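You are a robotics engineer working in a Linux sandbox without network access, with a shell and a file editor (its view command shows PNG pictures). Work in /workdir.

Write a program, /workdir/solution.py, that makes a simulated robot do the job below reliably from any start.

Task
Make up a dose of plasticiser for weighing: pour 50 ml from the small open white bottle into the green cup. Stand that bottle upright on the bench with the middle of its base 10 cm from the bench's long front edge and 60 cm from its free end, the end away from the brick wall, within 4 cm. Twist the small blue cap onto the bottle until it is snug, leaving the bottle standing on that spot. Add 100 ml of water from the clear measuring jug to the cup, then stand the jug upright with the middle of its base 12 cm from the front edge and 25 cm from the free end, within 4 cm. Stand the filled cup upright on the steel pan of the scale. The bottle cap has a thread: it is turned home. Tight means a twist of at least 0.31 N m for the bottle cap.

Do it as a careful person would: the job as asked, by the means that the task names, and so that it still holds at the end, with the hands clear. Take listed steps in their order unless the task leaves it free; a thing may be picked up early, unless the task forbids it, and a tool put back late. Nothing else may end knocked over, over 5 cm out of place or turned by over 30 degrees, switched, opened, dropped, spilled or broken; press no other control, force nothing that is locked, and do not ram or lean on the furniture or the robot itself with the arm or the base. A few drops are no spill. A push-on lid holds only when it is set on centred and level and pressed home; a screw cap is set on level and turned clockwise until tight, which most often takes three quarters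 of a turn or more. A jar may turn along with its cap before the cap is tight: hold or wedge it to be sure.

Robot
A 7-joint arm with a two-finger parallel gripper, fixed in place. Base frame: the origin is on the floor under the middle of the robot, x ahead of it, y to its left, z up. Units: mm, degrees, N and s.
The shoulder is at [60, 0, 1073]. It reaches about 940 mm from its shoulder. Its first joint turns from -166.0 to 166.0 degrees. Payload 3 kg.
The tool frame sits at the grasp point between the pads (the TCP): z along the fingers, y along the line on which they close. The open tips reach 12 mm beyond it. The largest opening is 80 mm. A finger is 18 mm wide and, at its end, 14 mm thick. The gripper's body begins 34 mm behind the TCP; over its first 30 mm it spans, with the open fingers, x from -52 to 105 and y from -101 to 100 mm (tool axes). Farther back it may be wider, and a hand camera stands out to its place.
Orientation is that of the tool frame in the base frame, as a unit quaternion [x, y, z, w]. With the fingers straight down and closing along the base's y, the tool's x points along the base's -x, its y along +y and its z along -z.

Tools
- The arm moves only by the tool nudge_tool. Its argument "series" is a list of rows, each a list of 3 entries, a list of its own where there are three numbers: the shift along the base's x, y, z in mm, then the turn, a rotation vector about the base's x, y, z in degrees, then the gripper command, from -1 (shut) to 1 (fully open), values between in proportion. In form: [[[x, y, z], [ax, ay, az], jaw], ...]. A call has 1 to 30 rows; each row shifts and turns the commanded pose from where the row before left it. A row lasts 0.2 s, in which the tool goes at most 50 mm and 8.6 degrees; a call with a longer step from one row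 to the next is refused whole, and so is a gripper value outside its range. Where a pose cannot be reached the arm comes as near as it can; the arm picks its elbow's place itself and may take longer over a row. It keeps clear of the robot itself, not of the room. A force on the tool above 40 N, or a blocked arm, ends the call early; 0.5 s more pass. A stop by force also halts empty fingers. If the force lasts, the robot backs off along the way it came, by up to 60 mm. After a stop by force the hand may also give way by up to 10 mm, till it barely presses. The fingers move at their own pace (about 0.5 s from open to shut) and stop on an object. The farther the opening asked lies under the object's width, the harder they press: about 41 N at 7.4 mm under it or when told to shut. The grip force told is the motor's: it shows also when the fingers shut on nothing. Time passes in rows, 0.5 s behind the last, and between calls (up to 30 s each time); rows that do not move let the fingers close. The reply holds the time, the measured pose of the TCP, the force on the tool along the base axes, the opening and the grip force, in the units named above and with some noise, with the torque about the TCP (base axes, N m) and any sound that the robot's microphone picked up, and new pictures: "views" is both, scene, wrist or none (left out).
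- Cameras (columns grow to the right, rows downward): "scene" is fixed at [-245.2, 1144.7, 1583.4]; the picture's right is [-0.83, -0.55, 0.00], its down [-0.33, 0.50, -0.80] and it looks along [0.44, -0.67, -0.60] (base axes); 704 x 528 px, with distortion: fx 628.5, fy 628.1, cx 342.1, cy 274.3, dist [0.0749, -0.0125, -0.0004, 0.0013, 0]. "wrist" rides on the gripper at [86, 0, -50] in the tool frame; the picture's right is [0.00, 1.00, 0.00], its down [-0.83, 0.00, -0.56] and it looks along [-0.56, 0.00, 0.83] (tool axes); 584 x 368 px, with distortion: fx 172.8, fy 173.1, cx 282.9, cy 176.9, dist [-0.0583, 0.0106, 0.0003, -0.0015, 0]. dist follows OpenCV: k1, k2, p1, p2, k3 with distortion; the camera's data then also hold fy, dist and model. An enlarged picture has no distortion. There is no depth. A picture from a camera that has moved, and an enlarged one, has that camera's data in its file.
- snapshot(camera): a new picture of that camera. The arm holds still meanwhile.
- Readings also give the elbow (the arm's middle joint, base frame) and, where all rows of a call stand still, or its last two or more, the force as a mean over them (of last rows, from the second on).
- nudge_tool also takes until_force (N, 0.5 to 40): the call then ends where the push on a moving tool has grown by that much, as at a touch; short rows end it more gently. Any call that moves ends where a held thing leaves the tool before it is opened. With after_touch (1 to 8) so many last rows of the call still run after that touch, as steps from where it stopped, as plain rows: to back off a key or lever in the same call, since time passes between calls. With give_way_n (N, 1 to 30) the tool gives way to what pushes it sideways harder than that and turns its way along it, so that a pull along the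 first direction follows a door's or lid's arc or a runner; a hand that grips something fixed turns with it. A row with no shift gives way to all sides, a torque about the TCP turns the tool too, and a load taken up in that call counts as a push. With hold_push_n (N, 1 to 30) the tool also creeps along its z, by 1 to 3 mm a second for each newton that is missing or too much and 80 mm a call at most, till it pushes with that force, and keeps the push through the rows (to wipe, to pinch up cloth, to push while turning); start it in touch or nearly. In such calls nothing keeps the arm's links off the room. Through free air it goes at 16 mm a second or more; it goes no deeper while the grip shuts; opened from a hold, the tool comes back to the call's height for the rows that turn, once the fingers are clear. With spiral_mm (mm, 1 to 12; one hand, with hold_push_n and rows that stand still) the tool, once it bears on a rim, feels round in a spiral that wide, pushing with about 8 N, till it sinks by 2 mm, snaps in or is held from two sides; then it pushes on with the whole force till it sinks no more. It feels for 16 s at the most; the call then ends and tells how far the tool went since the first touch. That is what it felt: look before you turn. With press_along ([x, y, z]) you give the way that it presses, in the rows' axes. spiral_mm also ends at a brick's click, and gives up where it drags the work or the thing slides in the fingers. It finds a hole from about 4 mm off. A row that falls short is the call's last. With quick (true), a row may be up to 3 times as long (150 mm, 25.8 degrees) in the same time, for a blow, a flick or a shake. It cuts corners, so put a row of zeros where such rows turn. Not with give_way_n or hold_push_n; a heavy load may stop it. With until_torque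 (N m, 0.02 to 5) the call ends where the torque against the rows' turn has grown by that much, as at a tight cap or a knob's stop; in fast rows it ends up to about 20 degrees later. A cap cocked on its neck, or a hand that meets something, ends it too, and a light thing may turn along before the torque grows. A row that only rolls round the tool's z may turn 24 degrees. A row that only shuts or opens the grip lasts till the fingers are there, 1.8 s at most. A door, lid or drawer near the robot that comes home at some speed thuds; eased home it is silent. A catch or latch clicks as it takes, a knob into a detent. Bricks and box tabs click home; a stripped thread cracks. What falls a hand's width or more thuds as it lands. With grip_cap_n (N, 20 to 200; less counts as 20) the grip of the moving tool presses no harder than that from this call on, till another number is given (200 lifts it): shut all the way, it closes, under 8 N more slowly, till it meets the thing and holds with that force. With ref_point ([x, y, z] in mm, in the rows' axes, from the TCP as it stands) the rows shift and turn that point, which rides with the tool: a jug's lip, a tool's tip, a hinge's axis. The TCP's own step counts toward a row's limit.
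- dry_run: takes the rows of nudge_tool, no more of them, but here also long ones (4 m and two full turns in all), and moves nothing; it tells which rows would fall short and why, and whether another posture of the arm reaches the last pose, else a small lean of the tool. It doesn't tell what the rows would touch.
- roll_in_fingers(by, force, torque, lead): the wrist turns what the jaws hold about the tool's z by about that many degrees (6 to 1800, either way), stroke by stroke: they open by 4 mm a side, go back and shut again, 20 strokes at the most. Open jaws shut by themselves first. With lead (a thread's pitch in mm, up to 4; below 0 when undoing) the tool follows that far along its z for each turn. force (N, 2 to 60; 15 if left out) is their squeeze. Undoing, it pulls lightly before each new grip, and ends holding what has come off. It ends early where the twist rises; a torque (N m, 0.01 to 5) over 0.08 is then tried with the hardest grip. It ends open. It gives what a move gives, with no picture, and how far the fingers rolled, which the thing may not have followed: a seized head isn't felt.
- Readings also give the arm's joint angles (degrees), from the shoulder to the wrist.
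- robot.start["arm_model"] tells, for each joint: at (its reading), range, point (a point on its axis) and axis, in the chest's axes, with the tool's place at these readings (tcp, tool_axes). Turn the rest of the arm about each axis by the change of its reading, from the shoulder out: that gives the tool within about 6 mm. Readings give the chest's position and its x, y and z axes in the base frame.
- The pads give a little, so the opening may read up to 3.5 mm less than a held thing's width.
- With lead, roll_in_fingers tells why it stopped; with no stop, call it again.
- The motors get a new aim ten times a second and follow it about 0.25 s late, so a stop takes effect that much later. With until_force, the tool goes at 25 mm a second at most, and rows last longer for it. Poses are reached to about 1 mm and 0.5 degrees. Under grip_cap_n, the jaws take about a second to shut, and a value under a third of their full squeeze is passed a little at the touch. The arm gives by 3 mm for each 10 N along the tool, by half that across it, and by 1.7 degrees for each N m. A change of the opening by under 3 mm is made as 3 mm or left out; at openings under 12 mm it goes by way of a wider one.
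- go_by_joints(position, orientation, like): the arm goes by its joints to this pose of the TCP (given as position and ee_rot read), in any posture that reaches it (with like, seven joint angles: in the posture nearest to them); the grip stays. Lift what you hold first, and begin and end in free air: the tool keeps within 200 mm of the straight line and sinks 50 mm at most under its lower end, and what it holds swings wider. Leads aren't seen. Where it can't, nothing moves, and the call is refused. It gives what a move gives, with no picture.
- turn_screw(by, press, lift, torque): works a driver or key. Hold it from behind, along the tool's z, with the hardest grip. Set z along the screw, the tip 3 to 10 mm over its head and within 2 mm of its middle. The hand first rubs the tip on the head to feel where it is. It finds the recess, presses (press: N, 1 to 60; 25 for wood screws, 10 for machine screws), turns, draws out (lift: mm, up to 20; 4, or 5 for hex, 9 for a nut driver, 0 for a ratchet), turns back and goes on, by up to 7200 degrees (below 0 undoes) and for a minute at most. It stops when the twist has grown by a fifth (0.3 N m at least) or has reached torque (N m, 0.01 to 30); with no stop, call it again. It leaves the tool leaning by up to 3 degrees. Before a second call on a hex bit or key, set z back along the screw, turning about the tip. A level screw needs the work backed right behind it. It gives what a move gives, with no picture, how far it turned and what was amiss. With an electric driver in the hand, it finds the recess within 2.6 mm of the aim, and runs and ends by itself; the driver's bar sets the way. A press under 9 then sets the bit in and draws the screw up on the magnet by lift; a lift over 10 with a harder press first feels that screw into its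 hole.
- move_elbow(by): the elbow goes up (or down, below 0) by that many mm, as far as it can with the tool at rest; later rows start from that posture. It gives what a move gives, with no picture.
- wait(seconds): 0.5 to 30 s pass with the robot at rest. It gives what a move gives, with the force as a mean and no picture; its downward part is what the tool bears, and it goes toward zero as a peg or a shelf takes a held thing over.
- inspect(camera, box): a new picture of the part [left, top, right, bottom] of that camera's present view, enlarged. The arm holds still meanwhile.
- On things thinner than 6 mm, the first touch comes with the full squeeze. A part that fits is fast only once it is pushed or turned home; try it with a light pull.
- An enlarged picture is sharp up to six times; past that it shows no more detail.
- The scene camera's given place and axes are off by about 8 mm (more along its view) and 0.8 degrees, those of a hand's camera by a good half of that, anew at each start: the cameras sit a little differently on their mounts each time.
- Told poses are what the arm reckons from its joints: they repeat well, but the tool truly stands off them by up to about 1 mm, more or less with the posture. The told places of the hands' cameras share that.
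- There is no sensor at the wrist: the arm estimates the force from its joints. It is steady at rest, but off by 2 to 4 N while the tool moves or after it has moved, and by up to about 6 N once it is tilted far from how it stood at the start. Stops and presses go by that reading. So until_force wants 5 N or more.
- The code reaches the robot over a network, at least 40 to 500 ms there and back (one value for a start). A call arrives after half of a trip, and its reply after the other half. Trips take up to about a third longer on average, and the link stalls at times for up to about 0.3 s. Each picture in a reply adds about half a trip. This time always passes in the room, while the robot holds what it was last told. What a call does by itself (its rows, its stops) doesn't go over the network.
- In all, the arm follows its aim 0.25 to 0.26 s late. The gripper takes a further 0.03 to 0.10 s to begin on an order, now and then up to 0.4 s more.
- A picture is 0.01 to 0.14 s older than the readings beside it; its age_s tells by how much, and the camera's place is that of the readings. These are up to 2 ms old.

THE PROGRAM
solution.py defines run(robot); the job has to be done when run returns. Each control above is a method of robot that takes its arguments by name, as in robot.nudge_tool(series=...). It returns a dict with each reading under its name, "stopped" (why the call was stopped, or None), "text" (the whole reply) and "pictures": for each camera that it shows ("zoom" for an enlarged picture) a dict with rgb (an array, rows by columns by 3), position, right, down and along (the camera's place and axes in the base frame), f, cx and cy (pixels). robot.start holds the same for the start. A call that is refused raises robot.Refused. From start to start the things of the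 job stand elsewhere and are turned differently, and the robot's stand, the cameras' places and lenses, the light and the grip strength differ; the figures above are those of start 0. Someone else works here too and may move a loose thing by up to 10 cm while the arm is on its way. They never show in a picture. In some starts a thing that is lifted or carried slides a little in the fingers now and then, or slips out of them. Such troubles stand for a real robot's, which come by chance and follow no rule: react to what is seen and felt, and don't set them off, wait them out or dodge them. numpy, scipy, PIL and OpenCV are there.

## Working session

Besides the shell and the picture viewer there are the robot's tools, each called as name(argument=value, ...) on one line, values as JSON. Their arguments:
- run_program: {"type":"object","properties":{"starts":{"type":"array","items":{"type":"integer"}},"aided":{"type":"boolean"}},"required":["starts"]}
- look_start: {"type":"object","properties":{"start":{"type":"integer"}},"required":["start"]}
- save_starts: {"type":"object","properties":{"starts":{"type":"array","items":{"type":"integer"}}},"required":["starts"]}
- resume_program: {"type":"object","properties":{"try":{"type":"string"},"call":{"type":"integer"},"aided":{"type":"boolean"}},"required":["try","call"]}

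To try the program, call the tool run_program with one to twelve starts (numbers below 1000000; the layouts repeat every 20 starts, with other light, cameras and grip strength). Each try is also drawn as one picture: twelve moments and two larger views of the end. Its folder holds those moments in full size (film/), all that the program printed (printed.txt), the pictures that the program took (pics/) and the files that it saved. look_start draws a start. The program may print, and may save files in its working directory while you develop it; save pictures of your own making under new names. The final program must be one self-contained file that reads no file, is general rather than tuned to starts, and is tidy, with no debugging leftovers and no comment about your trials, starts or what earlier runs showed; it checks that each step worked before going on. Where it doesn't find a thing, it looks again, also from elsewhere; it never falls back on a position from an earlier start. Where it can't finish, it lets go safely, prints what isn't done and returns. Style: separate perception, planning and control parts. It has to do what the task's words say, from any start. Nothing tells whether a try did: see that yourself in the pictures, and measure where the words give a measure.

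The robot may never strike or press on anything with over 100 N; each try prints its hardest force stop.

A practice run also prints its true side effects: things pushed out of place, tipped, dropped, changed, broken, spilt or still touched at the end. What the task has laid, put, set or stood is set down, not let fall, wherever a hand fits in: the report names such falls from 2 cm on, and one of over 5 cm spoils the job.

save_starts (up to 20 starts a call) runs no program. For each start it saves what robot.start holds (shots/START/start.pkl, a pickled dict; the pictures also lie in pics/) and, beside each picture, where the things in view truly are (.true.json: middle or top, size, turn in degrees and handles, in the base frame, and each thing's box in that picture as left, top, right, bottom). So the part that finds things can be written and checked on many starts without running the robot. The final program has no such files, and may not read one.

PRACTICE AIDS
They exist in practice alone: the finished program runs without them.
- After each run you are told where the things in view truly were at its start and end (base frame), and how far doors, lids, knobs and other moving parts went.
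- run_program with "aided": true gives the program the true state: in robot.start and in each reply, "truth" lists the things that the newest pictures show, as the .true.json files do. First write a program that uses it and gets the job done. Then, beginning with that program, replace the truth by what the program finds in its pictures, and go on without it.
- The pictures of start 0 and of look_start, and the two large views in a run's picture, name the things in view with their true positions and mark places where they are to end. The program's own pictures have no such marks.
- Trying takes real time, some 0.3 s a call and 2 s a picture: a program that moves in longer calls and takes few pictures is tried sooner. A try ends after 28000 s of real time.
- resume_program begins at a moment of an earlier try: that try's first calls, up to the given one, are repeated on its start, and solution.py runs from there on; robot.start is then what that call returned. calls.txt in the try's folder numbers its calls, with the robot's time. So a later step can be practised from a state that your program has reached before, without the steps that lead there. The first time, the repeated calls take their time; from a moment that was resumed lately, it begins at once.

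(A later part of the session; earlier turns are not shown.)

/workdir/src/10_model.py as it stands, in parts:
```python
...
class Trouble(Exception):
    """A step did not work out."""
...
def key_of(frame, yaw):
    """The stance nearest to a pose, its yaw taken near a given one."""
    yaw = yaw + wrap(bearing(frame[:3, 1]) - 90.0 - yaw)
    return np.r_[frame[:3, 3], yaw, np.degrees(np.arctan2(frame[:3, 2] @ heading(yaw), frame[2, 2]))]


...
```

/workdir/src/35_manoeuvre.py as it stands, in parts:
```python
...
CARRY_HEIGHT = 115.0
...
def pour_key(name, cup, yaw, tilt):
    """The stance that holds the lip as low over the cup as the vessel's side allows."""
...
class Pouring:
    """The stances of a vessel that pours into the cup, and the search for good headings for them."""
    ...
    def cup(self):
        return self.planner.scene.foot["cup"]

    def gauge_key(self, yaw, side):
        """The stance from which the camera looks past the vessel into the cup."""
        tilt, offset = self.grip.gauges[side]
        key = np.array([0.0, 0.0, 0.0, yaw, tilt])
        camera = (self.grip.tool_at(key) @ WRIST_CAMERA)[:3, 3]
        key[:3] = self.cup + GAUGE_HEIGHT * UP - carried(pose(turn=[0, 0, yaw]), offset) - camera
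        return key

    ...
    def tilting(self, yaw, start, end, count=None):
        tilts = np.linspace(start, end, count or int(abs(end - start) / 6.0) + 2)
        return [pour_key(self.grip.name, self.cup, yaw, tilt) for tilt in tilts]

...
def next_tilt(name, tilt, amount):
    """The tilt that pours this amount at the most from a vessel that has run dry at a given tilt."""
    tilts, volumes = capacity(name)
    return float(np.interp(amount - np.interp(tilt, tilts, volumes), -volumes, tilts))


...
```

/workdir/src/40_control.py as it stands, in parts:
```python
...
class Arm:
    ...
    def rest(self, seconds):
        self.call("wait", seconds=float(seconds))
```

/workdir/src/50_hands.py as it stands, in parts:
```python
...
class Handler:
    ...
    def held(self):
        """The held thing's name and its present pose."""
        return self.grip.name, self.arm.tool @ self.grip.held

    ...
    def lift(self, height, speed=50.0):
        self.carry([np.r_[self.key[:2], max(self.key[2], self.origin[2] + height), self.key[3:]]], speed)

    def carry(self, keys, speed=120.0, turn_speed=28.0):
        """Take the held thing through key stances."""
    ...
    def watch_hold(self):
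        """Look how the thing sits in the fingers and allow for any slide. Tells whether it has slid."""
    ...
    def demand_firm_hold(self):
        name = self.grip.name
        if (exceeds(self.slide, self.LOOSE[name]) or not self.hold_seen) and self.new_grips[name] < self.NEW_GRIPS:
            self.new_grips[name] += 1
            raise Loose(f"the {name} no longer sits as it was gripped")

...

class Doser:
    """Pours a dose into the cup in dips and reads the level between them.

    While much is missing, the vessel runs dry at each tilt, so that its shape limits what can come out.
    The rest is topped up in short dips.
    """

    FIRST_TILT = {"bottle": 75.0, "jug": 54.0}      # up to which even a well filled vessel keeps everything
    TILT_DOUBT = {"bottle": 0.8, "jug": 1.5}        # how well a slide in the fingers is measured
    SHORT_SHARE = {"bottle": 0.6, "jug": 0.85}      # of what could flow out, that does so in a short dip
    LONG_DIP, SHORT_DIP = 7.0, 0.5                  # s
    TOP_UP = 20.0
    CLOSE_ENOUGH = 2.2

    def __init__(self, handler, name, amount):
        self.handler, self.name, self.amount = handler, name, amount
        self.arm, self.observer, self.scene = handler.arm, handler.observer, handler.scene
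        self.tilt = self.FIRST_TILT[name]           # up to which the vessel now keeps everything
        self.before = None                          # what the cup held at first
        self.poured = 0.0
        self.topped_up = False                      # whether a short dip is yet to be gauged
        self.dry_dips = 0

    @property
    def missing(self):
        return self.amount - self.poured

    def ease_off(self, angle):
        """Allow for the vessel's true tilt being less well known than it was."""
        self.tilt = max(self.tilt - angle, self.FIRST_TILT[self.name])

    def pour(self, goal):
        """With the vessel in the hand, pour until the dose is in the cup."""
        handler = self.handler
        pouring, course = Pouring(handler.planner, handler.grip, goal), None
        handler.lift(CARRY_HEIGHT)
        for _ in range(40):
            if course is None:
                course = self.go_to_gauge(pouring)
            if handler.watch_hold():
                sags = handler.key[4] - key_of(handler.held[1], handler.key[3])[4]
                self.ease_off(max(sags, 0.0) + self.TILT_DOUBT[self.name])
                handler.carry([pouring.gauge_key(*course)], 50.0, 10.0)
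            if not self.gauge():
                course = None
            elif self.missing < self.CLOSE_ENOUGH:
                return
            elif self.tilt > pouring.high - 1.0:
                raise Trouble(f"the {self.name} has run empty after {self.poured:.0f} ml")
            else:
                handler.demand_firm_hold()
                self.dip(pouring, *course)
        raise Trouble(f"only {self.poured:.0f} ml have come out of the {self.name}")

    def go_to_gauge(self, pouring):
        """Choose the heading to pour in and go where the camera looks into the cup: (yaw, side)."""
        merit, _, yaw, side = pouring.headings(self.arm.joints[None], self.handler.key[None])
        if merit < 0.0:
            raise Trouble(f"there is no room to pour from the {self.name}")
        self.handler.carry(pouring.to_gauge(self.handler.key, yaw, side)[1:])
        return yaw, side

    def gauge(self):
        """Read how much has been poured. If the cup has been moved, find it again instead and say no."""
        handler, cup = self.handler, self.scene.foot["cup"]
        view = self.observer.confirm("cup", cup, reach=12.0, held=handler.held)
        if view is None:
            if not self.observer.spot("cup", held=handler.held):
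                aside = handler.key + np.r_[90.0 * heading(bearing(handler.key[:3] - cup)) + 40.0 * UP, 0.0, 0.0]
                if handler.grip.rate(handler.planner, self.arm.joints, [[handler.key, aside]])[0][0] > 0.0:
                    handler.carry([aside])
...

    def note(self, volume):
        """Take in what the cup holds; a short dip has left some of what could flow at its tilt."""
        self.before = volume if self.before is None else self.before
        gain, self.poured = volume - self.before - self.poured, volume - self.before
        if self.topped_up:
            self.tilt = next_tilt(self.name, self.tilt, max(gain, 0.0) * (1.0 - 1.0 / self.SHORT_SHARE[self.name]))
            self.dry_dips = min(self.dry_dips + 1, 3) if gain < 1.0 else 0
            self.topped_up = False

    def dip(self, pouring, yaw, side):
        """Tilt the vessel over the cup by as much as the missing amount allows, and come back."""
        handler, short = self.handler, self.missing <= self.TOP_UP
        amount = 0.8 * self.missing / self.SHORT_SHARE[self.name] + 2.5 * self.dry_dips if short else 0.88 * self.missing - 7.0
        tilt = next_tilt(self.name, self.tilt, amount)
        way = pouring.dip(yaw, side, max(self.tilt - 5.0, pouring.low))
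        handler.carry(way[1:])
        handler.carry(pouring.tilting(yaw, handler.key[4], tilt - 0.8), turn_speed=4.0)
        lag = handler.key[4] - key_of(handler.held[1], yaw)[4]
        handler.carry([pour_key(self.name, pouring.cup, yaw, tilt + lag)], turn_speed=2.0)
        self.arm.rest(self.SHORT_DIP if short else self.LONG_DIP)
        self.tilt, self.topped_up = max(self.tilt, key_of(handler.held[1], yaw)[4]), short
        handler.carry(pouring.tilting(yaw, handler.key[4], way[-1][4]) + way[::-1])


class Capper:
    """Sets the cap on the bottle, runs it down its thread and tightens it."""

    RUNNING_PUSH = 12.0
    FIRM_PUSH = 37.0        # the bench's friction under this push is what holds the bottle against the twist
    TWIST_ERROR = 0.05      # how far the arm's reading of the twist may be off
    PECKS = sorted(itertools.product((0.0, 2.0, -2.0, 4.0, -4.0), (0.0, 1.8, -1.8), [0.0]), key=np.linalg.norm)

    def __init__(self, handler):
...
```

```bash
cd /workdir; for s in 48 53; do echo == $s; grep -v " fit \|twist\| mouth" runs/031_start$s/notes.txt | sed 's/np.float64//g; s/array//' | cut -c1-80 | awk '{printf "%s | ", $0; if ($2=="close"||$2=="STEP"||$2=="HEARD"||$2=="STOP") print ""}' | tr -s ' ' | cut -c1-900; done
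```

```text
== 48
51 STEP None t 58.8 | 
58 plan ('bottle', (0.95), ([-6., -0., 80.]), (135.0)) | 66 held bottle [-1.4 -0.9 -1. 0.2] 0.81 0.47 | 67 close bottle True 69.0 28.8 | 
70 held bottle [0. 0. 0.4 0. ] 0.68 0.01 | 71 level 4.35 0.0 | 76 dip bottle 77.54 False | 77 held bottle [0.4 0. 2.4 1.1] 0.69 0.22 | 78 level 4.35 0.0 | 83 dip bottle 80.33 False | 84 held bottle [-0.6 0. 3.7 4.2] 0.69 0.36 | 84 SLID | 86 level 4.35 0.0 | 91 dip bottle 77.85 False | 92 held bottle [-1.4 0. 4.4 6.3] 0.74 0.23 | 92 SLID | 94 level 4.35 0.0 | 97 held bottle [-1. 0. 4. 6.4] 0.78 0.01 | 99 held bottle [-1.3 0. 4. 6.2] 0.82 0.02 | 108 plan ('bottle', (0.95), ([-6., -0., 80.]), (135.0)) | 116 held bottle [-1.6 -0.9 -1. 0. ] 0.81 0.52 | 117 close bottle True 68.2 28.7 | 
120 held bottle [0. 0. 0.4 0. ] 0.7 0.0 | 121 level 4.35 0.0 | 126 dip bottle 77.63 False | 127 held bottle [0. 0. 0.4 0.3] 0.7 0.0 | 128 level 4.35 0.0 | 133 dip bottle 80.37 False | 134 held bottle [0. 0. 0.4 0.3] 0.7 0.0 | 135 level 4.35 0.0 | 140 dip bottle 82.69 False | 141 held bottle [0. 0. 0.4 0.3] 0.7 0.01 | 142 level 11.1 29.5 | 147 dip bottle 83.49 False | 148 held bottle [0. 0. 0.4 0.3] 0.71 0.01 | 149 level 12.25 34.7 | 154 dip bottle 84.79 True | 155 held bottle [0. 0. 0.4 0.3] 0.7 0.01 | 156 level 14.46 44.9 | 161 dip bottle 84.64 True | 162 held bottle [-0.6 0. 0.4 1.8] 0.69 0.18 | 163 level 14.75 46.2 | 168 dip bottle 85.0 True | 169 held bottle [-4. 0. 1. 3.6] 0.66 0.54 | 169 SLID | 171 level 14.68 45.9 | 176 dip bottle 81.04 True | 177 held bottle [-7.1 0. 1.7 3.9] 0.66 0.35 | 177 SLID | 179 level 14.71 46.0 | 184 dip bottle 80.14 True | 185 held bottle [-7.1 0. 1.7 3.
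245 held bottle [0. 0. 0. 0.] 0.68 0.0 | 246 level 15.0 47.4 | 251 dip bottle 80.65 True | 252 held bottle [0. 0. 0. 0.] 0.67 0.0 | 253 level 14.91 46.9 | 258 dip bottle 81.34 True | 259 held bottle [0. 0. 0. 0.] 0.68 0.0 | 260 level 14.81 46.5 | 265 dip bottle 82.05 True | 266 held bottle [-3. 0. 1.4 3.6] 0.67 0.52 | 266 SLID | 268 level 14.78 46.3 | 273 dip bottle 78.69 True | 274 held bottle [-5.4 0. 1.8 3.6] 0.65 0.31 | 275 level 14.76 46.2 | 280 dip bottle 79.36 True | 281 held bottle [-5.4 0. 1.8 3.6] 0.66 0.31 | 282 level 14.96 47.1 | 287 dip bottle 80.06 True | 288 held bottle [-5.4 0. 1.8 3.6] 0.65 0.31 | 289 level 14.92 47.0 | 294 dip bottle 81.0 True | 295 held bottle [-10.1 0. 4.2 10.7] 0.66 0.42 | 295 SLID | 297 level 14.59 45.4 | 300 held bottle [-10.1 0. 4.5 10.9] 0.76 0.0 | 302 held bottle [-10.1 0. 4.2 10.7] 0.75 0.0 | 316 plan ('bottle', (0.95), ([-6., -0., 80.]), (135.
328 held bottle [-0.1 0. 0.1 -0.1] 0.69 0.01 | 329 level 14.95 47.1 | 334 dip bottle 75.44 True | 335 held bottle [-0.4 0. 0. -0.3] 0.69 0.01 | 336 level 14.67 45.8 | 341 dip bottle 76.72 True | 342 held bottle [-0.4 0. 0. -0.3] 0.7 0.01 | 343 level 14.9 46.9 | 348 dip bottle 76.98 True | 349 held bottle [-1.6 0. 0.3 3.3] 0.66 0.52 | 349 SLID | 351 level 14.86 46.7 | 356 dip bottle 75.54 True | 357 held bottle [-1.6 0. 0.3 3.3] 0.69 0.0 | 358 level 14.89 46.8 | 363 dip bottle 76.11 True | 364 held bottle [-1.6 0. 0.3 3.3] 0.69 0.0 | 365 level 14.75 46.2 | 370 dip bottle 77.0 True | 371 held bottle [-4. 0. 1.4 6.2] 0.66 0.34 | 371 SLID | 373 level 14.89 46.8 | 376 held bottle [-3.8 0. 1.8 6.7] 0.77 0.01 | 378 held bottle [-3.8 0. 1.8 6.7] 0.8 0.01 | 387 plan ('bottle', (0.95), ([-6., -0., 80.]), (135.0)) | 395 held bottle [-2.4 -0.9 0. 0.2] 0.8 0.51 | 396 close bottle True 68.0 29.2 | 
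399 held bottle [0. 0. 0. 0.] 0.71 0.0 | 400 level 14.76 46.2 | 405 dip bottle 76.13 True | 406 held bottle [-0.1 0. 0.1 0.2] 0.7 0.0 | 407 level 14.86 46.7 | 412 dip bottle 77.09 True | 413 held bottle [-1.4 0. 0.7 3.6] 0.67 0.43 | 413 SLID | 415 level 14.93 47.0 | 420 dip bottle 75.89 True | 421 held bottle [-1.4 0. 0.6 3.6] 0.7 0.0 | 422 level 14.68 45.9 | 427 dip bottle 77.01 True | 428 held bottle [-1.4 0. 0.6 3.6] 0.7 0.0 | 429 level 14.78 46.3 | 434 dip bottle 77.82 True | 435 held bottle [-1.4 0. 0.6 3.6] 0.7 0.0 | 436 level 14.83 46.6 | 441 dip bottle 78.68 True | 442 held bottle [-1.8 0. 0.1 4.7] 0.7 0.25 | 443 level 14.86 46.7 | 448 dip bottle 79.31 True | 449 held bottle [-3.1 0. 1.5 7.8] 0.61 0.31 | 449 SLID | 451 level 14.83 46.6 | 454 held bottle [-2.8 0. 2.5 9.4] 0.71 0.03 | 456 held bottle [-2.7 0. 2.8 9.7] 0.72 0.04 | 465 plan ('bottle', (0.95), ([-6., -0., 80.]), (135.
477 held bottle [-4.8 0. 2.5 2.8] 0.69 0.47 | 477 SLID | 479 level 15.01 47.4 | 484 dip bottle 76.14 True | 485 held bottle [-4.8 0. 2.5 2.8] 0.7 0.0 | 486 level 14.85 46.7 | 491 dip bottle 76.9 True | 492 held bottle [-6.3 0. 3. 6.2] 0.65 0.33 | 492 SLID | 494 level 14.79 46.4 | 497 held bottle [-6.1 0. 3.1 6.4] 0.77 0.01 | 499 held bottle [-6. 0. 3. 6.3] 0.81 0.01 | 512 plan ('bottle', (0.95), ([-6., -0., 80.]), (135.0)) | 520 held bottle [-1.6 -1.2 -1. 0. ] 0.79 0.52 | 521 close bottle True 68.0 29.3 | 
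524 held bottle [0. 0. 0.4 0.3] 0.68 0.0 | 525 level 14.95 47.1 | 530 dip bottle 76.12 True | 531 held bottle [-2. 0. 1.6 4.8] 0.72 0.56 | 531 SLID | 533 level 14.78 46.3 | 538 dip bottle 76.2 True | 539 held bottle [-2. 0. 1.6 6.8] 0.67 0.13 | 539 SLID | 541 level 14.69 45.9 | 544 held bottle [-4.1 0. 4.1 10.2] 0.75 0.52 | 544 SLID | 546 held bottle [-4.3 0. 4.4 10.3] 0.79 0.0 | 560 plan ('bottle', (0.95), ([-6., -0., 80.]), (135.0)) | 568 held bottle [-2. -0.9 -2.4 0. ] 0.79 0.63 | 569 close bottle True 68.2 29.0 | 
570 STOP stopped in row 9: the held thing left the tool; the commanded pose is n | 
578 plan ('bottle', (0.95), ([-6., -0., 80.]), (135.0)) | 586 held bottle [-1.4 -1.2 -1.7 0.2] 0.81 0.53 | 587 close bottle True 68.0 28.5 | 
590 held bottle [0. 0. 0. 0.] 0.68 0.0 | 591 level 14.74 46.1 | 596 dip bottle 76.13 True | 597 held bottle [0. 0. 0. 0.] 0.68 0.0 | 598 level 14.81 46.5 | 603 dip bottle 77.17 True | 604 held bottle [-1. 0. 1.4 4.2] 0.66 0.43 | 604 SLID | 606 level 14.85 46.7 | 611 dip bottle 76.2 True | 612 held bottle [-5. 0. 4.4 9.9] 0.62 0.36 | 612 SLID | 614 level 14.71 46.0 | 617 held bottle [-5. 0. 5. 11.1] 0.74 0.04 | 619 held bottle [-4.6 0. 5. 11.3] 0.78 0.05 | 628 plan ('bottle', (0.95), ([-6., -0., 80.]), (135.0)) | 636 held bottle [-1.6 -1.2 -1.6 0.6] 0.82 0.6 | 637 close bottle True 68.0 28.6 | 
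640 held bottle [-0.4 0. 0. -0.3] 0.69 0.02 | 641 level 14.83 46.6 | 646 dip bottle 75.65 True | 647 held bottle [-0.4 0. 0.4 0. ] 0.67 0.02 | 648 level 14.78 46.3 | 653 dip bottle 76.48 True | 654 held bottle [-0.4 0. 0.4 0. ] 0.68 0.02 | 655 level 14.87 46.7 | 660 dip bottle 77.29 True | 661 held bottle [-1. 0. 0.7 1.9] 0.65 0.25 | 661 SLID | 663 level 15.0 47.3 | 668 dip bottle 75.64 True | 669 held bottle [-1. 0. 0.7 1.9] 0.66 0.0 | 670 level 14.72 46.1 | 675 dip bottle 76.55 True | 676 held bottle [-1. 0. 0.7 1.9] 0.66 0.0 | 677 level 14.96 47.2 | 682 dip bottle 76.52 True | 683 held bottle [-1. 0. 0.7 1.9] 0.66 0.0 | 684 level 14.84 46.6 | 689 dip bottle 77.02 True | 690 held bottle [-1. 0. 0.7 1.9] 0.65 0.0 | 691 level 14.8 46.4 | 696 dip bottle 77.95 True | 697 held bottle [-5.3 0. 4. 8.3] 0.6 0.37 | 697 SLID | 699 level 14.81 46.4 | 702 held bottle [-5. 0. 4.6 9.6] 0.77 0.06 | 7
729 held bottle [0. 0. 0. 0.] 0.68 0.0 | 730 level 14.86 46.7 | 735 dip bottle 75.91 True | 736 held bottle [-4.6 0. 1.7 3.9] 0.68 0.5 | 736 SLID | 738 level 14.89 46.8 | 743 dip bottle 75.96 True | 744 held bottle [-4.8 0. 2.1 4.1] 0.71 0.01 | 745 level 14.73 46.1 | 750 dip bottle 76.84 True | 751 held bottle [-4.8 0. 2.1 4.1] 0.71 0.01 | 752 level 14.83 46.6 | 757 dip bottle 77.69 True | 758 held bottle [-4.8 0. 2.1 4.1] 0.71 0.01 | 759 level 14.73 46.1 | 764 dip bottle 78.22 True | 765 held bottle [-4.8 0. 2.1 4.1] 0.71 0.01 | 766 level 14.8 46.4 | 771 dip bottle 79.06 True | 772 held bottle [-4.8 0. 2.1 4.1] 0.71 0.02 | 773 level 14.7 46.0 | 778 dip bottle 79.73 True | 779 held bottle [-4.8 0. 2.1 4.1] 0.7 0.01 | 780 level 14.78 46.3 | 785 dip bottle 80.7 True | 786 held bottle [-9.4 0. 5.5 12.8] 0.66 0.46 | 786 SLID | 788 level 14.69 45.9 | 791 held bottle [-9.1 0. 5.5 12.8] 0.75 0.
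818 held bottle [-6.4 0. 2. -0.8] 0.7 0.4 | 818 SLID | 820 level 15.01 47.4 | 825 dip bottle 75.98 True | 826 held bottle [-6.4 0. 2. -0.8] 0.73 0.0 | 827 level 14.82 46.5 | 832 dip bottle 76.74 True | 833 held bottle [-9.9 0. 2.2 3.6] 0.67 0.53 | 833 SLID | 835 level 14.79 46.4 | 840 dip bottle 76.13 True | 841 held bottle [-11.6 0. 2.5 5.7] 0.64 0.33 | 841 SLID | 843 level 14.72 46.0 | 848 dip bottle 76.22 True | 849 held bottle [-11.1 0. 3.1 7.4] 0.66 0.03 | 850 level 14.72 46.1 | 855 dip bottle 77.26 True | 856 held bottle [-11.1 0. 3.1 7.4] 0.66 0.02 | 857 level 14.69 45.9 | 862 dip bottle 78.44 True | 863 held bottle [-11.1 0. 3.1 7.4] 0.67 0.03 | 864 level 14.72 46.1 | 869 dip bottle 79.22 True | 870 held bottle [-12.4 0. 4.1 15.3] 0.67 0.59 | 870 SLID | 872 level 14.72 46.0 | 877 dip bottle 76.06 True | 878 held bottle [-13.4 0. 3.7 17.7] 0.66 0.34 | 878 SLID | 880 level 14.65 45
993 held bottle [-24.8 0. 13.5 50.3] 0.46 0.12 | 993 SLID | 995 held bottle [-24.8 0. 13.5 50.3] 0.53 0.0 | 1001 STEP 4 mm off t 1980.6 | 
1006 plan ('cap', (1.0), ([ 0., -0., 14.]), (195.0)) | 1014 held cap [-1. -0.6 0. 1.4] 0.82 0.21 | 1020 close cap True 36.4 28.7 | 
1027 held cap [-0.5 0. 2.3 -2.2] 0.81 0.82 | 1032 seated 1019.7 [0. 0.] | 1095 STEP 0.37 N m, 4 mm off t 2120.4 | 
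1102 plan ('jug', (0.94), ([-51., 26., 123.]), (179.4)) | 1110 held jug [-3.7 1.2 0. -1.4] 0.5 0.21 | 1111 close jug True 3.6 28.5 | 
1114 held jug [1. 0. 0. 3.] 0.5 0.09 | 1114 SLID | 1116 level 14.41 44.6 | 1121 dip jug 57.55 False | 1122 held jug [1.7 0. 0.7 2.5] 0.48 -0.0 | 1123 level 14.5 45.0 | 1128 dip jug 61.55 False | 1129 held jug [1.1 0. 0.3 3. ] 0.49 -0.0 | 1130 level 14.31 44.2 | 1135 dip jug 66.28 False | 1136 held jug [-0.2 0. 1. 1. ] 0.48 0.0 | 1137 level 27.96 110.6 | 1142 dip jug 67.94 False | 1143 held jug [1. 0. 0.3 3. ] 0.48 0.01 | 1144 level 33.18 138.0 | 1149 dip jug 68.15 True | 1150 held jug [-0.2 0. 1. 1. ] 0.48 0.01 | 1151 level 33.41 139.1 | 1156 dip jug 68.46 True | 1157 held jug [1.4 0. 0.3 3. ] 0.48 0.02 | 1158 level 33.81 141.3 | 1163 dip jug 68.95 True | 1164 held jug [-0.2 0. 1. 1. ] 0.49 0.02 | 1165 level 34.58 145.4 | 1165 STEP 101 ml t 2291.9 | 
1168 held jug [-0.3 0. 0.7 0.6] 0.42 0.12 | 1170 held jug [-0.4 0. 1. 1.1] 0.53 0.1 | 1178 STEP 7 mm off t 2318.9 | 
1183 plan ('cup', (0.71), ([48., -0., 67.]), (280.0)) | 1191 close cup True 3.2 28.9 | 
1204 STEP 56 mm from the pan's middle t 2368.8 | 
1210 STEP bottle 3 mm off, jug 6 mm off t 2376.1 | 
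== 53
32 STEP None t 53.3 | 
42 plan ('bottle', (0.95), ([-6., -0., 80.]), (135.0)) | 50 held bottle [ 0. 0.3 -1. 0.5] 0.85 0.25 | 51 close bottle True 69.7 37.9 | 
54 held bottle [-10.2 0. 1.7 4.2] 0.59 0.49 | 54 SLID | 56 level 4.35 0.0 | 59 held bottle [-13.8 0. 2.6 7.2] 0.73 0.62 | 59 SLID | 61 held bottle [-13.8 0. 2.6 7.2] 0.77 0.0 | 70 plan ('bottle', (0.95), ([-6., -0., 80.]), (135.0)) | 78 held bottle [ 0.4 0. -1.3 0.6] 0.87 0.34 | 79 close bottle True 69.7 38.9 | 
82 held bottle [0. 0. 0. 0.] 0.71 0.0 | 83 level 4.35 0.0 | 88 dip bottle 77.43 False | 89 held bottle [-0.6 0. -0.3 1.8] 0.7 0.35 | 90 level 4.77 1.8 | 95 dip bottle 80.06 False | 96 held bottle [-0.6 0. -0.3 1.8] 0.69 0.37 | 97 level 4.35 0.0 | 102 dip bottle 82.95 False | 103 held bottle [-0.6 0. -0.4 1.9] 0.69 0.35 | 103 SLID | 105 level 4.35 0.0 | 110 dip bottle 82.88 False | 111 held bottle [-3.6 0. 0. 1.9] 0.68 0.51 | 111 SLID | 113 level 7.72 14.5 | 118 dip bottle 83.94 False | 119 held bottle [-9.8 0. 1.9 2.7] 0.64 0.47 | 119 SLID | 121 level 11.59 31.7 | 124 held bottle [-9.8 0. 1.9 2.7] 0.79 0.0 | 126 held bottle [-16.2 0. 3. 0.9] 0.79 0.63 | 126 SLID | 139 plan ('bottle', (0.95), ([-6., -0., 80.]), (135.0)) | 147 held bottle [-0.7 0. -2. 0.2] 0.84 0.41 | 148 close bottle True 69.5 39.4 | 
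149 STOP stopped in row 12: the held thing left the tool; the commanded pose is | 
156 plan ('bottle', (0.95), ([-6., -0., 80.]), (120.0)) | 164 held bottle [-0.4 0.6 -0.4 0.5] 0.82 0.12 | 165 close bottle True 69.1 39.4 | 
168 held bottle [0. 0. 0. 0.] 0.65 0.0 | 169 level 11.61 31.8 | 174 dip bottle 79.94 True | 175 held bottle [0.4 0. 3.7 1.9] 0.58 0.08 | 175 SLID | 177 level 11.69 32.2 | 182 dip bottle 78.66 True | 183 held bottle [-1.6 0. 5. 5.6] 0.55 0.39 | 183 SLID | 185 level 11.64 32.0 | 190 dip bottle 77.0 True | 191 held bottle [-1.8 0. 5.2 5.6] 0.59 0.01 | 192 level 11.68 32.1 | 197 dip bottle 79.11 True | 198 held bottle [-7.1 0. 6.2 5.9] 0.53 0.46 | 198 SLID | 200 level 11.54 31.5 | 203 held bottle [-7.1 0. 6.2 5.9] 0.68 0.0 | 205 held bottle [-12.2 0. 7.6 5.3] 0.74 0.59 | 205 SLID | 218 plan ('bottle', (0.95), ([-6., -0., 80.]), (120.0)) | 226 held bottle [-0.4 0.3 0. 0.2] 0.82 0.06 | 227 close bottle True 69.5 38.9 | 
228 STOP stopped in row 11: the held thing left the tool; the commanded pose is | 
238 plan ('bottle', (0.95), ([-6., -0., 80.]), (135.0)) | 246 held bottle [-1. 0. -1.4 0. ] 0.86 0.39 | 247 close bottle True 69.3 38.3 | 
250 held bottle [ 0.4 0. 2.4 -0.2] 0.64 0.23 | 251 level 11.58 31.7 | 256 dip bottle 77.33 True | 257 held bottle [-2. 0. 3. 1.9] 0.66 0.55 | 257 SLID | 259 level 11.44 31.1 | 264 dip bottle 77.73 True | 265 held bottle [-6. 0. 6.4 6.6] 0.61 0.54 | 265 SLID | 267 level 11.61 31.8 | 270 held bottle [-6.1 0. 6.8 6.8] 0.79 0.01 | 272 held bottle [-6. 0. 6.6 6.8] 0.8 0.01 | 285 plan ('bottle', (0.95), ([-6., -0., 80.]), (135.0)) | 293 held bottle [-1. 0.3 -1.4 0.2] 0.84 0.48 | 294 close bottle True 68.2 39.0 | 
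295 STOP stopped in row 8: the held thing left the tool; the commanded pose is n | 
303 plan ('bottle', (0.95), ([-6., -0., 80.]), (135.0)) | 311 held bottle [-0.6 0.3 -1.6 -0.2] 0.86 0.31 | 312 close bottle True 68.2 39.1 | 
315 held bottle [0. 0. 0.4 0.3] 0.7 0.0 | 316 level 11.66 32.0 | 321 dip bottle 77.41 True | 322 held bottle [-4.4 0. 1.7 3.9] 0.63 0.54 | 322 SLID | 324 level 11.61 31.8 | 329 dip bottle 77.45 True | 330 held bottle [-4.4 0. 1.7 3.9] 0.65 0.0 | 331 level 11.56 31.6 | 336 dip bottle 79.63 True | 337 held bottle [-8. 0. 2.7 4.1] 0.63 0.46 | 337 SLID | 339 level 11.67 32.1 | 342 held bottle [-8. 0. 2.7 4.1] 0.78 0.0 | 344 held bottle [-8. 0. 2.7 4.1] 0.81 0.0 | 359 plan ('bottle', (0.95), ([-6., -0., 80.]), (135.0)) | 367 held bottle [ 0. 0.3 -1.6 -0.2] 0.82 0.23 | 368 close bottle True 68.2 38.6 | 
371 held bottle [0.4 0. 0.4 0.3] 0.65 0.01 | 372 level 11.6 31.8 | 377 dip bottle 78.57 True | 378 held bottle [-1. 0. 0.7 3.9] 0.67 0.46 | 378 SLID | 380 level 11.51 31.4 | 385 dip bottle 77.1 True | 386 held bottle [-1. 0. 1. 4.2] 0.69 0.0 | 387 level 11.58 31.7 | 392 dip bottle 79.06 True | 393 held bottle [-4.7 0. 1.7 4.1] 0.64 0.52 | 393 SLID | 395 level 11.64 32.0 | 400 dip bottle 80.13 True | 401 held bottle [-4.7 0. 1.7 4.1] 0.66 0.0 | 402 level 11.65 32.0 | 407 dip bottle 82.2 True | 408 held bottle [-4.7 0. 1.7 4.1] 0.66 0.0 | 409 level 11.53 31.5 | 414 dip bottle 84.63 True | 415 held bottle [-4.7 0. 1.7 4.1] 0.66 0.0 | 416 level 15.07 47.7 | 421 dip bottle 84.16 True | 422 held bottle [-14.8 0. 3.7 6.3] 0.61 0.49 | 422 SLID | 424 level 15.21 48.3 | 424 STEP 48 ml t 963.0 | 
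426 held bottle [-14.6 0. 3.4 6.3] 0.71 0.01 | 428 held bottle [-14.9 0. 3.4 6. ] 0.7 0.0 | 434 STEP 2 mm off t 986.5 | 
442 plan ('cap', (1.0), ([ 0., -0., 14.]), (180.0)) | 450 held cap [-0.4 -0.3 0. -0.3] 0.79 0.14 | 456 close cap True 37.0 38.9 | 
457 STOP stopped in row 6: the held thing left the tool; the commanded pose is n | 
471 plan ('cap', (1.0), ([ 0., -0., 14.]), (180.0)) | 479 held cap [ 0.3 -0.3 -0.6 -0.3] 0.8 0.22 | 485 close cap True 36.5 39.1 | 
492 held cap [-0.7 0. -0.4 1.4] 0.83 0.37 | 498 seated 1018.2 [0. 0.] | 565 STEP 0.32 N m, 3 mm off t 1227.4 | 
572 plan ('jug', (0.97), ([-51., -26., 123.]), (96.5)) | 580 held jug [-1.7 -0.6 1. -1.1] 0.55 0.13 | 581 close jug True 4.2 38.4 | 
584 held jug [0.8 0. 0.3 0.4] 0.57 0.03 | 585 level 15.32 48.8 | 590 dip jug 57.81 False | 591 held jug [1.2 0. 0.3 0.8] 0.57 0.05 | 592 level 15.49 49.6 | 597 dip jug 61.72 False | 598 held jug [ 2.5 0. 1.3 -0.7] 0.59 0.25 | 599 level 18.66 64.6 | 604 dip jug 65.42 False | 605 held jug [ 2.4 0. 1.4 -0.5] 0.6 0.26 | 606 level 34.54 145.2 | 611 dip jug 65.81 True | 612 held jug [ 2.4 0. 1.4 -0.4] 0.6 0.25 | 613 level 34.98 147.6 | 613 STEP 99 ml t 1355.2 | 
616 held jug [ 2.5 0. 1. -1.4] 0.57 0.09 | 618 held jug [ 1.7 0. 1. -0.9] 0.59 0.15 | 627 STEP 3 mm off t 1387.1 | 
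636 plan ('cup', (0.77), ([48., 0., 67.]), (140.0)) | 644 close cup True 2.0 38.9 | 
654 STEP 41 mm from the pan's middle t 1447.1 | 
660 STEP bottle 2 mm off, jug 3 mm off t 1458.5 | 
```

```bash
cd /workdir; python3 - <<'E'
p='src/50_hands.py'; s=open(p).read()
old=s[s.index("class Doser:"):s.index("    def go_to_gauge(self")]
new='''class Doser:
    """Pours a dose into the cup in dips and reads the level between them.

    While much is missing, the vessel runs dry at each tilt, so that its shape limits what can come out.
    The rest is topped up in short dips.
    """

    FIRST_TILT = {"bottle": 75.0, "jug": 54.0}      # up to which even a well filled vessel keeps everything
    TILT_DOUBT = {"bottle": 1.4, "jug": 1.8}        # how well the tilt is known from one hold to another
    SHORT_SHARE = {"bottle": 0.6, "jug": 0.85}      # of what could flow out, that does so in a short dip
    LONG_DIP, SHORT_DIP = 7.0, 0.5                  # s
    TOP_UP = 20.0
    CLOSE_ENOUGH = (2.2, 3.5)                       # in a steady hold; after a slide

    def __init__(self, handler, name, amount):
        self.handler, self.name, self.amount = handler, name, amount
        self.arm, self.observer, self.scene = handler.arm, handler.observer, handler.scene
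        self.tilt = self.FIRST_TILT[name]           # up to which the vessel keeps everything in its present hold
        self.sure_tilt = self.tilt                  # the same in any hold
        self.reached = None                         # the tilt of a dip that is yet to be gauged
        self.short = False                          # whether that was a short one
        self.dry_dips = 0
        self.before = None                          # what the cup held at first
        self.poured = 0.0

    @property
    def missing(self):
        return self.amount - self.poured

    def pour(self, goal):
        """With the vessel in the hand, pour until the dose is in the cup."""
        handler = self.handler
        pouring, course = Pouring(handler.planner, handler.grip, goal), None
        self.tilt, self.reached = self.sure_tilt, None
        handler.lift(CARRY_HEIGHT)
        for _ in range(40):
            if course is None:
                course = self.go_to_gauge(pouring)
            has_slid = self.follow_hold(pouring.gauge_key(*course))
            if not self.gauge():
                course = None
            elif self.missing < self.CLOSE_ENOUGH[has_slid]:
                return
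            elif self.tilt > pouring.high - 1.0:
                raise Trouble(f"the {self.name} has run empty after {self.poured:.0f} ml")
            else:
                handler.demand_firm_hold()
                self.dip(pouring, *course)
        raise Trouble(f"only {self.poured:.0f} ml have come out of the {self.name}")

    def follow_hold(self, key):
        """If the vessel has slid, bring it back to this stance and count only on what is sure of its tilts."""
        handler = self.handler
        has_slid = handler.watch_hold()
        if not handler.hold_seen:
            self.reached = None
        if has_slid:
            sag = key[4] - key_of(handler.held[1], key[3])[4]
            self.tilt, self.reached = self.sure_tilt, self.reached and self.reached - max(sag, 0.0)
            handler.carry([key], 50.0, 10.0)
        return has_slid

'''
s=s.replace(old,new)
old=s[s.index("    def note(self, volume):"):s.index("class Capper:")]
new='''    def note(self, volume):
        """Take in what the cup holds; a short dip has left some of what could flow at its tilt."""
        self.before = volume if self.before is None else self.before
        gain, self.poured = volume - self.before - self.poured, volume - self.before
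        if self.reached is not None:
            left = max(gain, 0.0) * (1.0 / self.SHORT_SHARE[self.name] - 1.0) * self.short
            self.tilt = max(next_tilt(self.name, self.reached, -left), self.tilt if gain < 1.5 else self.sure_tilt)
            self.sure_tilt = max(self.sure_tilt, self.tilt - self.TILT_DOUBT[self.name])
            self.dry_dips = min(self.dry_dips + 1, 3) if self.short and gain < 1.5 else 0
            self.reached = None

    def dip(self, pouring, yaw, side):
        """Tilt the vessel over the cup by as much as the missing amount allows, and come back."""
        handler, short = self.handler, self.missing <= self.TOP_UP
        amount = 0.8 * self.missing / self.SHORT_SHARE[self.name] + 2.5 * self.dry_dips if short else 0.88 * self.missing - 7.0
        tilt = next_tilt(self.name, self.tilt, amount)
        way = pouring.dip(yaw, side, max(self.tilt - 5.0, pouring.low))
        handler.carry(way[1:])
        handler.carry(pouring.tilting(yaw, handler.key[4], tilt - 0.8), turn_speed=4.0)
        lag = handler.key[4] - key_of(handler.held[1], yaw)[4]
        handler.carry([pour_key(self.name, pouring.cup, yaw, tilt + lag)], turn_speed=2.0)
        self.arm.rest(self.SHORT_DIP if short else self.LONG_DIP)
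        self.reached, self.short = key_of(handler.held[1], yaw)[4], short
        handler.carry(pouring.tilting(yaw, handler.key[4], way[-1][4]) + way[::-1])


'''
s=s.replace(old,new)
open(p,'w').write(s)
E
grep -n "held bottle\|dip\|level" runs/031_start5[12]/notes.txt | cut -d: -f3 | tr -s ' ' | tr '\n' '|'
```

```text
40 held bottle [-0.4 2.4 -1. 0. ] 0.8 0.5|44 held bottle [0. 0. 0.4 0.3] 0.68 0.0|45 level 4.35 0.0|50 dip bottle 77.8 False|51 held bottle [0. 0. 0.4 0.3] 0.7 0.01|52 level 4.35 0.0|57 dip bottle 80.04 False|58 held bottle [0. 0. 0.4 0.3] 0.71 0.02|59 level 4.35 0.0|64 dip bottle 82.21 False|65 held bottle [0. 0. 0.4 0.6] 0.7 0.03|66 level 8.45 17.7|71 dip bottle 83.54 False|72 held bottle [0. 0. 0.4 0.6] 0.71 0.05|73 level 12.55 36.1|78 dip bottle 84.68 True|79 held bottle [-0.4 0. 0.3 0.2] 0.71 0.06|80 level 14.31 44.1|85 dip bottle 84.9 True|86 held bottle [-0.4 0. 0.4 0.6] 0.72 0.07|87 level 15.17 48.1|89 held bottle [-0.4 0. 0.4 0.6] 0.79 0.07|91 held bottle [-0.4 0. 0.4 0.5] 0.83 0.07|215 level 14.55 45.3|220 dip jug 57.33 False|222 level 14.56 45.3|227 dip jug 61.24 False|229 level 14.55 45.3|234 dip jug 65.71 False|236 level 26.79 104.6|241 dip jug 67.42 False|243 level 32.43 134.0|248 dip jug 67.98 True|250 level 33.06 137.3|255 dip jug 68.54 True|257 level 34.03 142.5|262 dip jug 68.47 True|264 level 34.08 142.8|269 dip jug 68.87 True|271 level 34.72 146.2|44 held bottle [ 0.6 2.1 -1.4 0.2] 0.8 0.43|48 held bottle [-0.4 0. -0.4 -0.6] 0.7 0.01|49 level 4.35 0.0|54 dip bottle 77.89 False|55 held bottle [-0.4 0. -0.4 -0.6] 0.7 0.01|56 level 4.35 0.0|61 dip bottle 80.28 False|62 held bottle [-0.4 0. -0.4 -0.3] 0.71 0.02|63 level 4.35 0.0|68 dip bottle 82.64 False|69 held bottle [-0.4 0. -0.4 -0.3] 0.71 0.03|70 level 9.04 20.3|75 dip bottle 84.0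 False|76 held bottle [-0.4 0. -0.4 -0.3] 0.71 0.04|77 level 13.99 42.7|82 dip bottle 84.56 True|83 held bottle [-0.4 0. -0.4 -0.3] 0.68 0.03|84 level 14.66 45.8|89 dip bottle 85.21 True|90 held bottle [-0.4 0. -0.4 0. ] 0.7 0.05|91 level 15.9 51.5|93 held bottle [-0.4 0. -0.4 0.2] 0.82 0.09|95 held bottle [-0.4 0. -0.4 0.2] 0.84 0.08|242 level 15.84 51.3|247 dip jug 57.39 False|249 level 15.78 51.0|254 dip jug 61.51 False|256 level 19.62 69.2|261 dip jug 65.22 False|263 level 33.11 137.6|268 dip jug 65.9 True|271 level 34.02 142.4|276 dip jug 63.78 True|278 level 34.08 142.7|283 dip jug 64.74 True|285 level 33.89 141.8|290 dip jug 65.56 True|292 level 35.53 150.6|
```

```bash
cd /workdir; ls; ls src dev; wc -l src/*; cat src/60_job.py
```

```text
dev
pics
runs
shots
solution.py
src
src_bak1
src_bak2
src_bak3
src_bak4
start0
dev:
__pycache__
base.py
build.py
cal.py
data.py
geo.py
held_bottle.pkl
held_jug.pkl
heldset.py
hl.py
kin.py
lib.py
m0.npy
mont.py
plot.py
rd.py
showlog.py
tail_cal.py
tail_cal2.py
tail_cal3.py
tail_cap.py
tail_flow.py
tail_full.py
tail_log.py
world.py

src:
10_model.py
20_view.py
22_things.py
24_bench.py
26_close.py
30_plan.py
35_manoeuvre.py
40_control.py
45_observer.py
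50_hands.py
60_job.py
   153 src/10_model.py
   214 src/20_view.py
   212 src/22_things.py
    71 src/24_bench.py
   130 src/26_close.py
   261 src/30_plan.py
   301 src/35_manoeuvre.py
   117 src/40_control.py
   181 src/45_observer.py
   469 src/50_hands.py
   121 src/60_job.py
  2230 total


# ======================================================================================
# The job
# ======================================================================================

class Job:
    """The steps of the task. Each can be begun again after a mishap and goes on from where it was."""

    TRIES = 5
    LEAST_ROOM = 14.0

    def __init__(self, robot):
        self.arm, self.scene = Arm(robot), Scene()
        self.planner = Planner(self.scene)
        self.observer = Observer(self.arm, self.planner)
        self.handler = Handler(self.arm, self.observer, self.planner)
        self.capper = Capper(self.handler)
        self.dosers = {"bottle": Doser(self.handler, "bottle", PLASTICISER_DOSE), "jug": Doser(self.handler, "jug", WATER_DOSE)}

    def steps(self):
        return [("find the bench and the things", self.observer.survey),
                ("pour the plasticiser", lambda: self.dose("bottle")),
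                ("stand the bottle on its spot", lambda: self.stand("bottle")),
                ("cap the bottle", self.cap),
                ("add the water", lambda: self.dose("jug")),
                ("stand the jug on its spot", lambda: self.stand("jug")),
                ("stand the cup on the scale", self.weigh),
                ("check that all is in place", self.check)]

    def attempt(self, step):
        """Do a step, and after a mishap free the hand and begin it again. Gives what the step reports."""
        failures = 0
        while True:
            try:
                return step()
            except Trouble as trouble:
                print(f"Mishap: {trouble}.")
                self.free_hand()
                failures += not isinstance(trouble, Loose)
                if failures == self.TRIES:
                    raise

    def free_hand(self):
        try:
            self.handler.let_go()
        except Trouble as trouble:
            print(f"Mishap while letting go: {trouble}.")

    def goal_of(self, name):
        """Where a vessel is to stand; the cup is moved away first if it is in the way."""
        spot = self.scene.bench.point(*SPOTS[name])
        if free_spot(self.planner, name, spot)[1] < self.LEAST_ROOM and self.scene.foot["cup"][2] < PAN_Z:
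            if self.handler.grip is not None:
                self.handler.let_go()
            plan = self.handler.pick("cup", lambda: cup_plans(self.planner, [clear_place(self.planner)]))
            self.handler.put_down(plan.goal)
        goal, room = free_spot(self.planner, name, spot)
        if room < 5.0:
            raise Trouble(f"the {name}'s spot is not free")
        return goal

    def take_vessel(self, name):
        """Have a vessel in the hand; gives where it is to stand."""
        goal = self.goal_of(name)
        if self.handler.grip is None:
            self.handler.pick(name, lambda: vessel_plans(self.planner, name, goal))
        return goal

    def dose(self, name):
        doser = self.dosers[name]
        try:
            doser.pour(self.take_vessel(name))
        except Trouble:
            doser.ease_off(2.0 if self.handler.hold_seen else 8.0)
            raise
        return f"{doser.poured:.0f} ml"

    def miss(self, name):
        """Look how far a vessel stands from its spot."""
        return np.linalg.norm(self.observer.locate(name) - self.scene.bench.point(*SPOTS[name]))

    def stand(self, name):
        for _ in range(3):
            if self.handler.grip is None and (miss := self.miss(name)) < SPOT_TOLERANCE - 10.0:
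                return f"{miss:.0f} mm off"
            self.handler.put_down(self.take_vessel(name))
        raise Trouble(f"the {name} does not stay on its spot")

    def cap(self):
        if self.capper.begun:
            self.stand("bottle")
        self.capper.begun = True
        self.capper.close()
        return f"{self.capper.twist:.2f} N m, " + self.stand("bottle")

    def weigh(self):
        scene = self.scene
        goals = [scene.pan - nearer * heading(scene.bench.yaw + 90.0) for nearer in (0.0, 20.0, 40.0, 55.0)]
        for _ in range(3):
            if scene.foot["cup"][2] == PAN_Z:
                offset = np.abs(scene.bench.local(self.observer.locate("cup")) - scene.bench.local(scene.pan))[:2]
                if (offset + OUTLINE["cup"][0, 0] < np.array(PAN_SIZE) / 2.0).all():
                    return f"{np.linalg.norm(offset):.0f} mm from the pan's middle"
            self.handler.put_down(self.handler.pick("cup", lambda: cup_plans(self.planner, goals)).goal)
        raise Trouble("the cup does not stay on the pan")

    def check(self):
        return ", ".join(f"{name} {self.stand(name)}" for name in SPOTS)


def run(robot):
    job = Job(robot)
    steps = job.steps()
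    for index, (title, step) in enumerate(steps):
        try:
            report = job.attempt(step)
        except Trouble:
            print("Not done: " + "; ".join(title for title, _ in steps[index:]) + ".")
            return
        print(f"Done: {title}" + (f" ({report})." if report else "."))
```

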